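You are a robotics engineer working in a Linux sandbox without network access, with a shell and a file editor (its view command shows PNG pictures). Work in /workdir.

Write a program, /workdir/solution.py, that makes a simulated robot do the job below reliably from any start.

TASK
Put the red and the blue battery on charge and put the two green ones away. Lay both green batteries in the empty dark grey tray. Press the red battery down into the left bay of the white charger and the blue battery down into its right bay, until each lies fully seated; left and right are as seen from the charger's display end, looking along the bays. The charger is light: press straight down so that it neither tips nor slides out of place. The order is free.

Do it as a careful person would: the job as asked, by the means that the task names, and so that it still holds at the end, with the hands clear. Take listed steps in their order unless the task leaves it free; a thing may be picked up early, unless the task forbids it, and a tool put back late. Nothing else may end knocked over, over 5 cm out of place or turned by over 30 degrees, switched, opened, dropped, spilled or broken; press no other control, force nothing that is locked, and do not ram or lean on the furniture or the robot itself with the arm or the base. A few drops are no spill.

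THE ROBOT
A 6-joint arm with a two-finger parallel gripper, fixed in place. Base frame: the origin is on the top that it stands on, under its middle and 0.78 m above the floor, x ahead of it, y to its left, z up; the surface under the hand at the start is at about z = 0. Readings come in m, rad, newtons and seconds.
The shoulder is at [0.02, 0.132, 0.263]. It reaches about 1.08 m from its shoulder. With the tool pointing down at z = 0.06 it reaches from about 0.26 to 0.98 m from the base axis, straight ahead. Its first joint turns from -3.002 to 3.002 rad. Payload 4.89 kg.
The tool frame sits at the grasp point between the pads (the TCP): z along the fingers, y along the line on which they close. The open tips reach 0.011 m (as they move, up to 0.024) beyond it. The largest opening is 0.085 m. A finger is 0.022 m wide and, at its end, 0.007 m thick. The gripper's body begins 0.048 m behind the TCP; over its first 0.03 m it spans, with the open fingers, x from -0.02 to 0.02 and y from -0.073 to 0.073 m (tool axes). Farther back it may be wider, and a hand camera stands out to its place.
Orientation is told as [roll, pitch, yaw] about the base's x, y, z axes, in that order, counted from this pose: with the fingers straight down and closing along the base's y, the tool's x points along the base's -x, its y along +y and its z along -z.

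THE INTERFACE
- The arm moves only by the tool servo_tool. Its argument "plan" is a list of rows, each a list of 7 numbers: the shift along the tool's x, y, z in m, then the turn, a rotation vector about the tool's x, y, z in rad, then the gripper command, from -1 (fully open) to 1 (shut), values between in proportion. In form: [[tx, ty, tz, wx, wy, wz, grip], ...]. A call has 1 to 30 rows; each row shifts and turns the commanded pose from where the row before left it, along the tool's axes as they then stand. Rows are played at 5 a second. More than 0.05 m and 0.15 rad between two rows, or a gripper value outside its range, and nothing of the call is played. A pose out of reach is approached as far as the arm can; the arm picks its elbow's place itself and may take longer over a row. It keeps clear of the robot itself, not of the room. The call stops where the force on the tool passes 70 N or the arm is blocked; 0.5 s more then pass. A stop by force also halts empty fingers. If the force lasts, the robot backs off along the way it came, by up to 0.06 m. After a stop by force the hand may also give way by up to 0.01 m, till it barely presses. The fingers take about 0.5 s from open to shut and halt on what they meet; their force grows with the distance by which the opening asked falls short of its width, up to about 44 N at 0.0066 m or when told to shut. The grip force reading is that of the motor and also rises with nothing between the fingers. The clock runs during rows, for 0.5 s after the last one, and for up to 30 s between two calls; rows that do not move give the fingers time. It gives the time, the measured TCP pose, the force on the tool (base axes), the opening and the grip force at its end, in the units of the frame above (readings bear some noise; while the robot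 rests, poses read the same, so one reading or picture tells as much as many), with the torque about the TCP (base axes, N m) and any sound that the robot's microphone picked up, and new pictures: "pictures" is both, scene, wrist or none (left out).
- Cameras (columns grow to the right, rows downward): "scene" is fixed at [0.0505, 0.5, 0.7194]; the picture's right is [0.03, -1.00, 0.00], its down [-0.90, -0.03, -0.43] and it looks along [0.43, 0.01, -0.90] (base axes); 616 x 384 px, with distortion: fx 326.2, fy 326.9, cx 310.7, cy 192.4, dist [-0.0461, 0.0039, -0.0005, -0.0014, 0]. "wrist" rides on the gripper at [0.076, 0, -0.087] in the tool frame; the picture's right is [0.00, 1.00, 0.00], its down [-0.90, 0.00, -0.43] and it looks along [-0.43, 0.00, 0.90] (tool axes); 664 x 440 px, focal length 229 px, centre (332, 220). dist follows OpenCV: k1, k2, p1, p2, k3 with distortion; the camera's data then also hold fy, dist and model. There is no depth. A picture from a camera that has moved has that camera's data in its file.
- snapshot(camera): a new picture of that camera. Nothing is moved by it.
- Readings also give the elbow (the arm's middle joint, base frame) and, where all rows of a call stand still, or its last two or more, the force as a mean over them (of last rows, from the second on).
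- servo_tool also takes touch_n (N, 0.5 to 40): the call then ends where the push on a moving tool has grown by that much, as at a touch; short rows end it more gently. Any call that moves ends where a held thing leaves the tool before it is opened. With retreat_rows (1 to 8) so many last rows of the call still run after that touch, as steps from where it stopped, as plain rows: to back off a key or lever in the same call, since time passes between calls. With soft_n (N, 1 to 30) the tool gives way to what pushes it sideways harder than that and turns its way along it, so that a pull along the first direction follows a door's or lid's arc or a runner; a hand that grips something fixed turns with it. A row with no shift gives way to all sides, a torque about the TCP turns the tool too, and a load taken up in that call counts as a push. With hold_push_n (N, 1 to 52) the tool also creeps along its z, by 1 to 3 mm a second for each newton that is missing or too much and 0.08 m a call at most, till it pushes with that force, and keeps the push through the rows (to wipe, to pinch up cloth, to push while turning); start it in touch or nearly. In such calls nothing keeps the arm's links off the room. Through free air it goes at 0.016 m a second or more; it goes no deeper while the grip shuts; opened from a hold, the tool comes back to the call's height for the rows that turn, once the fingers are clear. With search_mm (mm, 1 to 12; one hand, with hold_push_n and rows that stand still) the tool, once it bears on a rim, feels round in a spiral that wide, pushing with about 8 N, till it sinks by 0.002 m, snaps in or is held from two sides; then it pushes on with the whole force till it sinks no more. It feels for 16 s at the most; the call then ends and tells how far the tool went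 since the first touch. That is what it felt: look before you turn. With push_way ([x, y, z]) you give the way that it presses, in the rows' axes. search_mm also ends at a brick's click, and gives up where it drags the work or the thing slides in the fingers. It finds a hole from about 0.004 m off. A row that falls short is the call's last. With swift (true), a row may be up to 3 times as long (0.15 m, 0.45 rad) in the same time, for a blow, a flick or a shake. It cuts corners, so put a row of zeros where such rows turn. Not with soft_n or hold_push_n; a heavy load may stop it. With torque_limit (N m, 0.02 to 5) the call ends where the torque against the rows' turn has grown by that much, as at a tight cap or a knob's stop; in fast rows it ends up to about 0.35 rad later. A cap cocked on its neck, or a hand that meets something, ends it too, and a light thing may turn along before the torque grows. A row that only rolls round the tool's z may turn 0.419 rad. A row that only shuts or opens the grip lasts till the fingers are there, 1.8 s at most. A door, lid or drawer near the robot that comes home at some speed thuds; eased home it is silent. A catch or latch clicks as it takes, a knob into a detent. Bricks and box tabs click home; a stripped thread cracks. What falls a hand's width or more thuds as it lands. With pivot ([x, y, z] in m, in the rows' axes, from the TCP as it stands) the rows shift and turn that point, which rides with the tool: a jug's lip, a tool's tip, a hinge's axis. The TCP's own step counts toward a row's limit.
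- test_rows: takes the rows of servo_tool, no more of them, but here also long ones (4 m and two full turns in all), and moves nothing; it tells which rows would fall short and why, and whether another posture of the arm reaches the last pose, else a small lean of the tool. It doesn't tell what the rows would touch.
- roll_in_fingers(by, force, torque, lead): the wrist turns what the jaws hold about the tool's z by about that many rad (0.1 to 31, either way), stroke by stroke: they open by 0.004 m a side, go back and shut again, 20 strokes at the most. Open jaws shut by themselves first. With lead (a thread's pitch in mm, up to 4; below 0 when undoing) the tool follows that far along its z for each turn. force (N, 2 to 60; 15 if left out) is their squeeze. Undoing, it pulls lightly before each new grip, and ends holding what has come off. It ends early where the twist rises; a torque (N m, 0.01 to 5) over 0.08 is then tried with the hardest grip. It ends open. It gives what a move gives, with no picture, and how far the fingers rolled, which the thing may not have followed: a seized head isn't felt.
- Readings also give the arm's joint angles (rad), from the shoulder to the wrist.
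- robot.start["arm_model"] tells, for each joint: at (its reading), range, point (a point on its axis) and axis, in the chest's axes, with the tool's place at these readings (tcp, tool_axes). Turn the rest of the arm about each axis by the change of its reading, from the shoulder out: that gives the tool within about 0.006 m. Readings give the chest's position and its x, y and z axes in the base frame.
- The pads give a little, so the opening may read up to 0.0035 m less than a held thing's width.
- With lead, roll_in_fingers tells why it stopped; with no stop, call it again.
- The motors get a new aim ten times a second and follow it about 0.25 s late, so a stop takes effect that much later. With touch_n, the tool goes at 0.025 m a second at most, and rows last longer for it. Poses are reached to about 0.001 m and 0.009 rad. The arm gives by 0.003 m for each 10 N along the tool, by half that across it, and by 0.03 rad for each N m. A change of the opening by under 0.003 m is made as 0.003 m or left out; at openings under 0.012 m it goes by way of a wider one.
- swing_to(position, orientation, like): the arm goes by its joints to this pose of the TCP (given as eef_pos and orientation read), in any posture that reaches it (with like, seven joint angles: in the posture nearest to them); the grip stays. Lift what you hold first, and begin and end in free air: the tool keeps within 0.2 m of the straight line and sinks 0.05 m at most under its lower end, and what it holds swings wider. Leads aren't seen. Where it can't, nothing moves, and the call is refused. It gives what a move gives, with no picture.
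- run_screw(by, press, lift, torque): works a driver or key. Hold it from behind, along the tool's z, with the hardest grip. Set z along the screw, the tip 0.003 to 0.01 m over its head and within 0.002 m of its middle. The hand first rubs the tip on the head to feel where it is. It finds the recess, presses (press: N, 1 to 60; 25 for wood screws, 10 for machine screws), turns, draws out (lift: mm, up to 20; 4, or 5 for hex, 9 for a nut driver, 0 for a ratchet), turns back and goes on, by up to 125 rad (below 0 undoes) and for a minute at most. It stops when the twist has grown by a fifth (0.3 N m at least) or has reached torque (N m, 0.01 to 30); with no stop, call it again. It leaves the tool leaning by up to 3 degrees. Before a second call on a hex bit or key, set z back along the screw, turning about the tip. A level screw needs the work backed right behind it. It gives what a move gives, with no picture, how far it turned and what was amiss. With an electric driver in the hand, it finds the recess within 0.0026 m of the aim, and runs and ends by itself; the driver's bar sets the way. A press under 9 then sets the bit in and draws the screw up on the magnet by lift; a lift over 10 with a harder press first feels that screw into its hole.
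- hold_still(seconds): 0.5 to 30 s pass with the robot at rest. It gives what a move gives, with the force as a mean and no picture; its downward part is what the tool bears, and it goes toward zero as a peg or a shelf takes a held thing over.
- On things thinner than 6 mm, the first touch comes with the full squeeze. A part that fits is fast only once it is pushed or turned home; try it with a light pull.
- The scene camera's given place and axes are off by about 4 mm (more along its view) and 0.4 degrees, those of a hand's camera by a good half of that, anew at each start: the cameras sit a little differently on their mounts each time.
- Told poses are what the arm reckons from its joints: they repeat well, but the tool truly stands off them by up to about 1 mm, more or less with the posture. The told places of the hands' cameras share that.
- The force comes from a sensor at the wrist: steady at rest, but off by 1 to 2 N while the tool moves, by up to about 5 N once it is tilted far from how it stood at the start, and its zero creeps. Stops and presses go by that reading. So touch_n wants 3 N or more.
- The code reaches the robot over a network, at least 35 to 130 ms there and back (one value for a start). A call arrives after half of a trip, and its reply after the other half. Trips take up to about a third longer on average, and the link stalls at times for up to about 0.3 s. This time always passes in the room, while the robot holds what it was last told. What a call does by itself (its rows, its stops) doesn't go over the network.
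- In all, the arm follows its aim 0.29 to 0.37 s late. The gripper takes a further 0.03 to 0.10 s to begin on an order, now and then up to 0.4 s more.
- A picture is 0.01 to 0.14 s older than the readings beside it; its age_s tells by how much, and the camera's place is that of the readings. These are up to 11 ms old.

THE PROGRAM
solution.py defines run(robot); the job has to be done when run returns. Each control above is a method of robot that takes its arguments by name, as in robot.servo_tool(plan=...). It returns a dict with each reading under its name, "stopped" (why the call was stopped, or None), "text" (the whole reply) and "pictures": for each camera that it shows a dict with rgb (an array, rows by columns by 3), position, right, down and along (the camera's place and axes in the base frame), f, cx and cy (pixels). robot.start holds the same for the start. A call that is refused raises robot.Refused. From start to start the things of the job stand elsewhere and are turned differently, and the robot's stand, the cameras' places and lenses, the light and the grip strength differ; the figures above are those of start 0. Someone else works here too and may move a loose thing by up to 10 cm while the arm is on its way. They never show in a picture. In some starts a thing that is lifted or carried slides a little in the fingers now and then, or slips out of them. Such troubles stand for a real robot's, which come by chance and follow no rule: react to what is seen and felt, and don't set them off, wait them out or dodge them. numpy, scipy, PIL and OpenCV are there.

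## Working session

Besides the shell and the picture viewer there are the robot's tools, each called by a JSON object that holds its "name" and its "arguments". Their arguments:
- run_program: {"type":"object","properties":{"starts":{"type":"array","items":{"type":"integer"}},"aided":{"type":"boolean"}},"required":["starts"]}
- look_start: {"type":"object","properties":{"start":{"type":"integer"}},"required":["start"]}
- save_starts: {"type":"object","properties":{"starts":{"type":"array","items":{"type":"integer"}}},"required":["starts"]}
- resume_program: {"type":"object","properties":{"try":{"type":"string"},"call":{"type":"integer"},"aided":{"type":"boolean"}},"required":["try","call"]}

Start 0 reads:
time_s: 0.0
eef_pos: [0.3202, 0.2191, 0.2102]
orientation: [0.0, 0.0, 0.0]
force: [0.0, 0.0, 0.0]
torque: [0.0, 0.0, 0.0]
opening: 0.0852
gripper_force: 0.0
joint angles: [0.295, -0.264, 0.0, 2.435, 2.169, 1.571, 0.295]
elbow: [-0.0482, -0.026, 0.6732]
chest position: [0.0, 0.0001, 0.263]
chest axes: [[1.0, -0.0002, 0.0], [0.0002, 1.0, 0.0], [0.0, 0.0, 1.0]]
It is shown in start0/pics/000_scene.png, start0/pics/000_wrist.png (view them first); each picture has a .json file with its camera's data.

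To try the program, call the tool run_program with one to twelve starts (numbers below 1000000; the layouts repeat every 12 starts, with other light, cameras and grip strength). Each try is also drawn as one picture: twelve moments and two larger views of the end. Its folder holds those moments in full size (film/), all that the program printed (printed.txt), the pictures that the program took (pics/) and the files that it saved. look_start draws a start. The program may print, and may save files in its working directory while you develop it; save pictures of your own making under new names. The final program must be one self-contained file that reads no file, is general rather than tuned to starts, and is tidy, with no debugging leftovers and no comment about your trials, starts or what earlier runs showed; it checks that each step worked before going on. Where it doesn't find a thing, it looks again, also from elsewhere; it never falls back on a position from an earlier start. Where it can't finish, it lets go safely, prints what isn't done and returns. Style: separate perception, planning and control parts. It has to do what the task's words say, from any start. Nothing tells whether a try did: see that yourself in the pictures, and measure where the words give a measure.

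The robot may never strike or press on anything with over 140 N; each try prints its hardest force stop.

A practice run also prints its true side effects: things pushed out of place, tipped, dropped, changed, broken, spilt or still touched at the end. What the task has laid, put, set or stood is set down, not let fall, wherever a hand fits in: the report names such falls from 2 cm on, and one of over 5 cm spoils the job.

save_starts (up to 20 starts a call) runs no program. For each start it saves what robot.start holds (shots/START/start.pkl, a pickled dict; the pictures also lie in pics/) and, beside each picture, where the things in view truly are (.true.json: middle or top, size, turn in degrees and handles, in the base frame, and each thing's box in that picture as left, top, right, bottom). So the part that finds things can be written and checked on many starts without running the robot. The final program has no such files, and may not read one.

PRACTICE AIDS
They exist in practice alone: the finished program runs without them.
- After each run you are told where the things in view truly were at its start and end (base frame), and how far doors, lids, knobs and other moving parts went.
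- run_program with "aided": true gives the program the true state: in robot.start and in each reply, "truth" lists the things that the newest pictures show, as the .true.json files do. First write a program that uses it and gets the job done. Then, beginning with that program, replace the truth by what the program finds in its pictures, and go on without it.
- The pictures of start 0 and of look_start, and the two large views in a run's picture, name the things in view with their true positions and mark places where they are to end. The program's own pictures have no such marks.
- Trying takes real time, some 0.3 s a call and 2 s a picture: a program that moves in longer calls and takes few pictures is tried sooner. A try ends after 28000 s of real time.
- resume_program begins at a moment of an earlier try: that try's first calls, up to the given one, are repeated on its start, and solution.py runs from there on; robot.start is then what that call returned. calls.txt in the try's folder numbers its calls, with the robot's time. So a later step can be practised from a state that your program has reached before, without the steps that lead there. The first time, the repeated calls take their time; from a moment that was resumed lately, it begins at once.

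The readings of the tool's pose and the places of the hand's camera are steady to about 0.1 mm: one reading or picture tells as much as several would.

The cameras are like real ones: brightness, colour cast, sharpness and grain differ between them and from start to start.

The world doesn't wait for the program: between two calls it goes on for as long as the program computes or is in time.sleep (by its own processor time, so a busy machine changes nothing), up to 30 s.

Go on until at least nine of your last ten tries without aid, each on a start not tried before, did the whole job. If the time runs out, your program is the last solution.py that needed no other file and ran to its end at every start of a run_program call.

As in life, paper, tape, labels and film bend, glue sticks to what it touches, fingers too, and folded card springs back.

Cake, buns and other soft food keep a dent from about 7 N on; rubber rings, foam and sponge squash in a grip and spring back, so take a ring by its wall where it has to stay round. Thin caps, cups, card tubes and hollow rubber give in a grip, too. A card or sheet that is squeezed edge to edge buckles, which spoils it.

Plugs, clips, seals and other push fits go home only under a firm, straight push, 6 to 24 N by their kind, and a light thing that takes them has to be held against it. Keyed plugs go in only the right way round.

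```bash
cd /workdir; ls -laR . | head -50; cat start0/pics/*.json; nproc; python3 -c "import cv2,scipy,numpy;print(cv2.__version__,scipy.__version__,numpy.__version__)"
```

```text
.:
total 16
drwxr-xr-x  4 agent agent 4096 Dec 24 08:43 .
drwxr-xr-x 22 root  root  4096 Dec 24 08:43 ..
drwxr-xr-x  2 agent agent 4096 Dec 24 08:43 pics
drwxr-xr-x  3 agent agent 4096 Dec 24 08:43 start0

./pics:
total 8
drwxr-xr-x 2 agent agent 4096 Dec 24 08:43 .
drwxr-xr-x 4 agent agent 4096 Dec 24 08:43 ..

./start0:
total 12
drwxr-xr-x 3 agent agent 4096 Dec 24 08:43 .
drwxr-xr-x 4 agent agent 4096 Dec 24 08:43 ..
drwxr-xr-x 2 agent agent 4096 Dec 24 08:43 pics

./start0/pics:
total 716
drwxr-xr-x 2 agent agent   4096 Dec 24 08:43 .
drwxr-xr-x 3 agent agent   4096 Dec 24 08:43 ..
-rw-r--r-- 1 agent agent    275 Jan  1  1970 000_scene.json
-rw-r--r-- 1 agent agent 301301 Jan  1  1970 000_scene.png
-rw-r--r-- 1 agent agent    191 Jan  1  1970 000_wrist.json
-rw-r--r-- 1 agent agent 412559 Jan  1  1970 000_wrist.png
{"position": [0.0505, 0.5, 0.7194], "right": [0.0283, -0.9996, 0.0], "down": [-0.9014, -0.0255, -0.4323], "along": [0.4321, 0.0122, -0.9017], "f": 326.2, "cx": 310.7, "cy": 192.4, "fy": 326.9, "dist": [-0.0461, 0.0039, -0.0005, -0.0014, 0], "model": "radial", "age_s": 0.084}{"position": [0.2439, 0.2189, 0.2966], "right": [-0.001, 1.0, 0.0028], "down": [0.9028, -0.0003, 0.43], "along": [0.43, 0.0029, -0.9028], "f": 228.7, "cx": 332.0, "cy": 220.0, "age_s": 0.031}2
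4.12.0 1.16.1 2.3.5
```

View /workdir/start0/pics/000_scene.png

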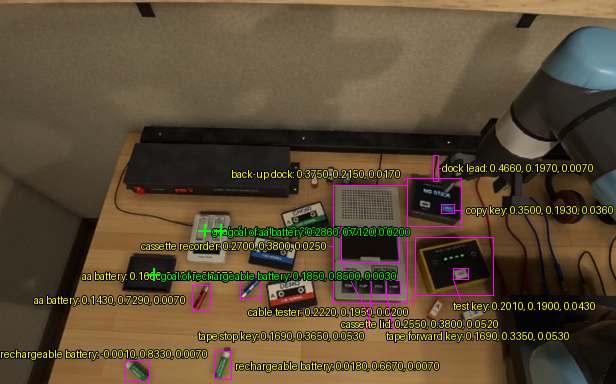

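View /workdir/start0/pics/000_wrist.png

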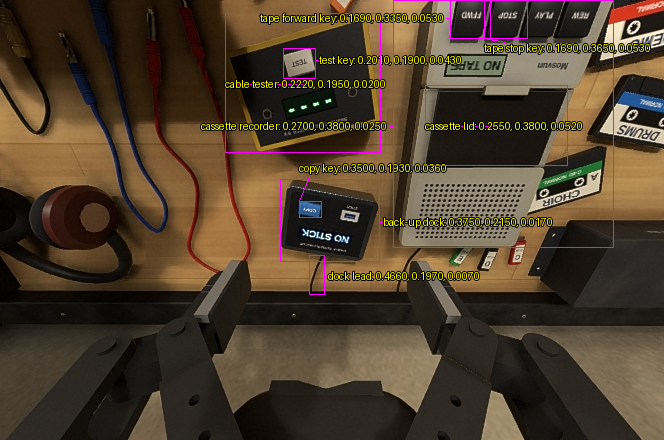

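{"name": "save_starts", "arguments": {"starts": [0,1,2,3,4,5,6,7,8,9,10,11,12,13,14,15,16,17,18,19]}}

```text
shots/0: start.pkl, pics/000_scene.true.json, pics/000_wrist.true.json
shots/1: start.pkl, pics/000_scene.true.json, pics/000_wrist.true.json
shots/2: start.pkl, pics/000_scene.true.json, pics/000_wrist.true.json
shots/3: start.pkl, pics/000_scene.true.json, pics/000_wrist.true.json
shots/4: start.pkl, pics/000_scene.true.json, pics/000_wrist.true.json
shots/5: start.pkl, pics/000_scene.true.json, pics/000_wrist.true.json
shots/6: start.pkl, pics/000_scene.true.json, pics/000_wrist.true.json
shots/7: start.pkl, pics/000_scene.true.json, pics/000_wrist.true.json
shots/8: start.pkl, pics/000_scene.true.json, pics/000_wrist.true.json
shots/9: start.pkl, pics/000_scene.true.json, pics/000_wrist.true.json
shots/10: start.pkl, pics/000_scene.true.json, pics/000_wrist.true.json
shots/11: start.pkl, pics/000_scene.true.json, pics/000_wrist.true.json
shots/12: start.pkl, pics/000_scene.true.json, pics/000_wrist.true.json
shots/13: start.pkl, pics/000_scene.true.json, pics/000_wrist.true.json
shots/14: start.pkl, pics/000_scene.true.json, pics/000_wrist.true.json
shots/15: start.pkl, pics/000_scene.true.json, pics/000_wrist.true.json
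shots/16: start.pkl, pics/000_scene.true.json, pics/000_wrist.true.json
shots/17: start.pkl, pics/000_scene.true.json, pics/000_wrist.true.json
shots/18: start.pkl, pics/000_scene.true.json, pics/000_wrist.true.json
shots/19: start.pkl, pics/000_scene.true.json, pics/000_wrist.true.json
```

```bash
cd /workdir; ls shots/0 shots/0/pics; cat shots/0/pics/000_scene.true.json; python3 -c "
import pickle
d=pickle.load(open('shots/0/start.pkl','rb'))
for k,v in d.items():
    if k!='pictures': print(k,':',v)
print({k:{a:(b if a!='rgb' else b.shape) for a,b in v.items()} for k,v in d['pictures'].items()})
"
```

```text
shots/0:
pics
start.pkl

shots/0/pics:
000_scene.json
000_scene.png
000_scene.true.json
000_wrist.json
000_wrist.png
000_wrist.true.json
{"time_s": 0.0, "things": [{"name": "rechargeable battery", "centre": [-0.001, 0.833, 0.007], "size": [0.014, 0.05, 0.014], "yaw": -30.0, "tilt": 0, "foot_top_z": [0.0, 0.014], "box": [125, 360, 149, 381]}, {"name": "battery tray", "top": [0.185, 0.85, 0.003], "size": [0.09, 0.066], "yaw": -90.0}, {"name": "rechargeable battery", "centre": [0.018, 0.667, 0.007], "size": [0.014, 0.05, 0.014], "yaw": -105.0, "tilt": 0, "foot_top_z": [0.0, 0.014], "box": [214, 351, 231, 379]}, {"name": "aa battery", "centre": [0.143, 0.729, 0.007], "size": [0.05, 0.014, 0.015], "yaw": 160.0, "tilt": 0, "foot_top_z": [0.0, 0.015], "box": [192, 285, 210, 310]}, {"name": "left charger bay", "top": [0.286, 0.748, 0.02], "size": [0.018, 0.053], "yaw": -90.0}, {"name": "aa battery", "centre": [0.166, 0.629, 0.007], "size": [0.05, 0.014, 0.015], "yaw": -40.0, "tilt": 0, "foot_top_z": [0.0, 0.015], "box": [240, 277, 261, 299]}, {"name": "right charger bay", "top": [0.286, 0.712, 0.02], "size": [0.018, 0.053], "yaw": -90.0}, {"name": "copy key", "centre":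 [0.35, 0.193, 0.036], "handles": [[0.35, 0.193, 0.038]], "moves": "slides", "axis": [0.0, 0.0, -1.0], "now": -0.0, "shut_open": [0.0, 0.002], "box": [441, 204, 454, 213]}, {"name": "back-up dock", "centre": [0.375, 0.215, 0.017], "size": [0.115, 0.09, 0.034], "yaw": -101.0, "tilt": 0, "foot_top_z": [0.0, 0.034], "box": [407, 178, 461, 226]}, {"name": "test key", "centre": [0.201, 0.19, 0.043], "handles": [[0.201, 0.19, 0.045]], "moves": "slides", "axis": [0.0, 0.0, -1.0], "now": -0.0, "shut_open": [0.0, 0.002], "box": [453, 268, 468, 279]}, {"name": "cable tester", "centre": [0.222, 0.195, 0.02], "size": [0.135, 0.092, 0.04], "yaw": -77.0, "tilt": 0, "foot_top_z": [0.0, 0.04], "box": [415, 237, 493, 295]}, {"name": "cassette lid", "centre": [0.255, 0.38, 0.052], "handles": [[0.223, 0.38, 0.056]], "moves": "turns", "axis": [0.0, 1.0, 0.0], "pivot": [0.292, 0.38, 0.054], "now": 0.0, "shut_open": [0.0, 95.0], "box": [341, 227, 399, 262]}, {"name": "tape forward key", "centre": [0.169, 0.335, 0.053], "handles": [[0.169, 0.335, 0.055]], "moves": "slides", "axis": [0.0, 0.0, -1.0], "now": -0.0, "shut_open": [0.0, 0.003], "box": [386, 280, 400, 294]}, {"name": "cassette recorder", "centre": [0.27, 0.38, 0.025], "size": [0.144, 0.25, 0.05], "yaw": -90.0, "tilt": 0, "foot_top_z": [0.0, 0.05], "box": [333, 185, 407, 303]}, {"name": "dock lead", "centre": [0.466, 0.197, 0.007], "corners": [[0.514, 0.186, 0.008], [0.418, 0.207, 0.014], [0.418, 0.207, 0.014], [0.514, 0.186, 0.008]], "top_z": 0.015, "box": [433, 155, 438, 181]}, {"name": "tape stop key", "centre": [0.169, 0.365, 0.053], "handles": [[0.169, 0.365, 0.055]], "moves": "slides", "axis": [0.0, 0.0, -1.0], "now": -0.0, "shut_open": [0.0, 0.003], "box": [371, 279, 386, 294]}]}stopped : None
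text : time_s: 0.0
eef_pos: [0.3202, 0.2191, 0.2102]
orientation: [0.0, 0.0, 0.0]
force: [0.0, 0.0, 0.0]
torque: [0.0, 0.0, 0.0]
opening: 0.0852
gripper_force: 0.0
joint angles: [0.295, -0.264, 0.0, 2.435, 2.169, 1.571, 0.295]
elbow: [-0.0482, -0.026, 0.6732]
chest position: [0.0, 0.0001, 0.263]
chest axes: [[1.0, -0.0002, 0.0], [0.0002, 1.0, 0.0], [0.0, 0.0, 1.0]]
time_s : 0.0
eef_pos : [0.3202, 0.2191, 0.2102]
orientation : [0.0, 0.0, 0.0]
force : [0.0, 0.0, 0.0]
torque : [0.0, 0.0, 0.0]
opening : 0.0852
gripper_force : 0.0
joint angles : [0.295, -0.264, 0.0, 2.435, 2.169, 1.571, 0.295]
elbow : [-0.0482, -0.026, 0.6732]
chest position : [0.0, 0.0001, 0.263]
chest axes : [[1.0, -0.0002, 0.0], [0.0002, 1.0, 0.0], [0.0, 0.0, 1.0]]
arm_model : {'at': [0.29531, -0.26424, 0.0, 2.43386, 2.1691, 1.57045, 0.29461], 'range': [[-2.96706, 2.96706], [-1.65806, 1.95477], [0.0, 0.0], [0.03491, 2.86234], [-1.15192, 4.76475], [-2.96706, 2.96706], [-3.05433, 3.05433]], 'point': [[0.06, 0.0, 0.0], [0.0198, 0.132, 0.0], [0.0198, 0.132, 0.0], [-0.0482, -0.0256, 0.4103], [0.2616, 0.0686, 0.1893], [0.2246, 0.1901, 0.1893], [0.3202, 0.2192, 0.0893]], 'axis': [[0.0, 0.0, 1.0], [-0.291, 0.9567, 0.0], [0.0, 0.0, 0.0], [-0.291, 0.9567, 0.0], [0.291, -0.9567, 0.0], [-0.9567, -0.291, 0.0006], [-0.0007, 0.0002, -1.0]], 'slides': [False, False, False, False, False, False, False], 'tcp': [0.3201, 0.2193, -0.0528], 'tool_axes': [[-1.0, -0.0007, 0.0007], [-0.0007, 1.0, 0.0002], [-0.0007, 0.0002, -1.0]]}
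{'scene': {'position': array([0.0505, 0.5   , 0.7194]), 'right': array([ 0.0283, -0.9996,  0.    ]), 'down': array([-0.9014, -0.0255, -0.4323]), 'along': array([ 0.4321,  0.0122, -0.9017]), 'f': 326.2, 'cx': 310.7, 'cy': 192.4, 'fy': 326.9, 'dist': array([-0.0461,  0.0039, -0.0005, -0.0014,  0.    ]), 'model': 'radial', 'age_s': 0.084, 'rgb': (384, 616, 3)}, 'wrist': {'position': array([0.2439, 0.2189, 0.2966]), 'right': array([-0.001 ,  1.    ,  0.0028]), 'down': array([ 9.028e-01, -3.000e-04,  4.300e-01]), 'along': array([ 0.43  ,  0.0029, -0.9028]), 'f': 228.7, 'cx': 332.0, 'cy': 220.0, 'age_s': 0.031, 'rgb': (440, 664, 3)}}
```

```bash
cd /workdir; mkdir -p v; python3 -c "
import pickle,numpy as np,cv2
for n,rng in enumerate([range(0,6),range(6,12)]):
  ims=[]
  for i in rng:
    d=pickle.load(open(f'shots/{i}/start.pkl','rb'))
    im=d['pictures']['scene']['rgb'][:,:,::-1].copy(); print(i,im.shape,d['eef_pos'],d['orientation'],d['pictures']['scene']['position'],d['pictures']['scene']['along'],d['pictures']['wrist']['rgb'].shape,d['pictures']['wrist']['f'])
    im=cv2.resize(im,(924,576),interpolation=cv2.INTER_CUBIC)
    cv2.putText(im,str(i),(10,30),0,1,(0,255,255),2)
    ims.append(im)
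  cv2.imwrite(f'v/m{n}.png',np.vstack([np.hstack(ims[j:j+2]) for j in (0,2,4)]))
"
```

```text
0 (384, 616, 3) [0.3202, 0.2191, 0.2102] [0.0, 0.0, 0.0] [0.0505 0.5    0.7194] [ 0.4321  0.0122 -0.9017] (440, 664, 3) 228.7
1 (384, 616, 3) [0.4863, 0.1895, 0.2709] [0.0, 0.0, 0.0] [0.0508 0.4999 0.7196] [ 0.6566 -0.0892 -0.749 ] (440, 664, 3) 228.7
2 (384, 616, 3) [0.4148, 0.3872, 0.2999] [0.0, -0.002, 0.002] [0.0508 0.6499 0.5596] [ 0.6603 -0.0997 -0.7444] (440, 664, 3) 228.7
3 (384, 616, 3) [0.4716, 0.1472, 0.2876] [0.002, -0.002, 0.0] [0.2204 0.4994 0.7195] [ 0.377  -0.4664 -0.8002] (440, 664, 3) 228.7
4 (384, 616, 3) [0.4056, 0.4157, 0.3284] [0.0, 0.0, 0.002] [0.0505 0.6492 0.5597] [ 0.4103 -0.6802 -0.6074] (440, 664, 3) 228.7
5 (384, 616, 3) [0.1988, 0.4306, 0.3207] [0.0, 0.0, 0.0] [0.0503 0.6501 0.7194] [ 0.2299  0.0963 -0.9684] (440, 664, 3) 228.7
6 (384, 616, 3) [0.3807, -0.0755, 0.2101] [-0.002, 0.0, 0.0] [0.0503 0.6492 0.7197] [ 0.2871 -0.6355 -0.7167] (440, 664, 3) 228.7
7 (384, 616, 3) [0.1947, 0.4324, 0.2615] [0.0, 0.0, 0.0] [ 0.05   -0.4988  0.7204] [-0.0023  0.9853 -0.1707] (440, 664, 3) 228.7
8 (384, 616, 3) [0.2547, 0.3638, 0.2104] [0.0, 0.0, -0.002] [0.0503 0.6499 0.7193] [ 0.2528 -0.0632 -0.9655] (440, 664, 3) 228.7
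9 (384, 616, 3) [0.4311, 0.1911, 0.2732] [0.0, 0.0, 0.0] [0.2201 0.4995 0.7194] [ 0.0759 -0.3594 -0.9301] (440, 664, 3) 228.7
10 (384, 616, 3) [0.4523, 0.1429, 0.3083] [0.0, 0.0, 0.002] [0.0509 0.5    0.5598] [ 0.7702 -0.0298 -0.6371] (440, 664, 3) 228.7
11 (384, 616, 3) [-0.1985, 0.5291, 0.2365] [0.0, 0.0, 0.0] [0.2197 0.6503 0.7193] [-0.2336  0.2531 -0.9388] (440, 664, 3) 228.7
```

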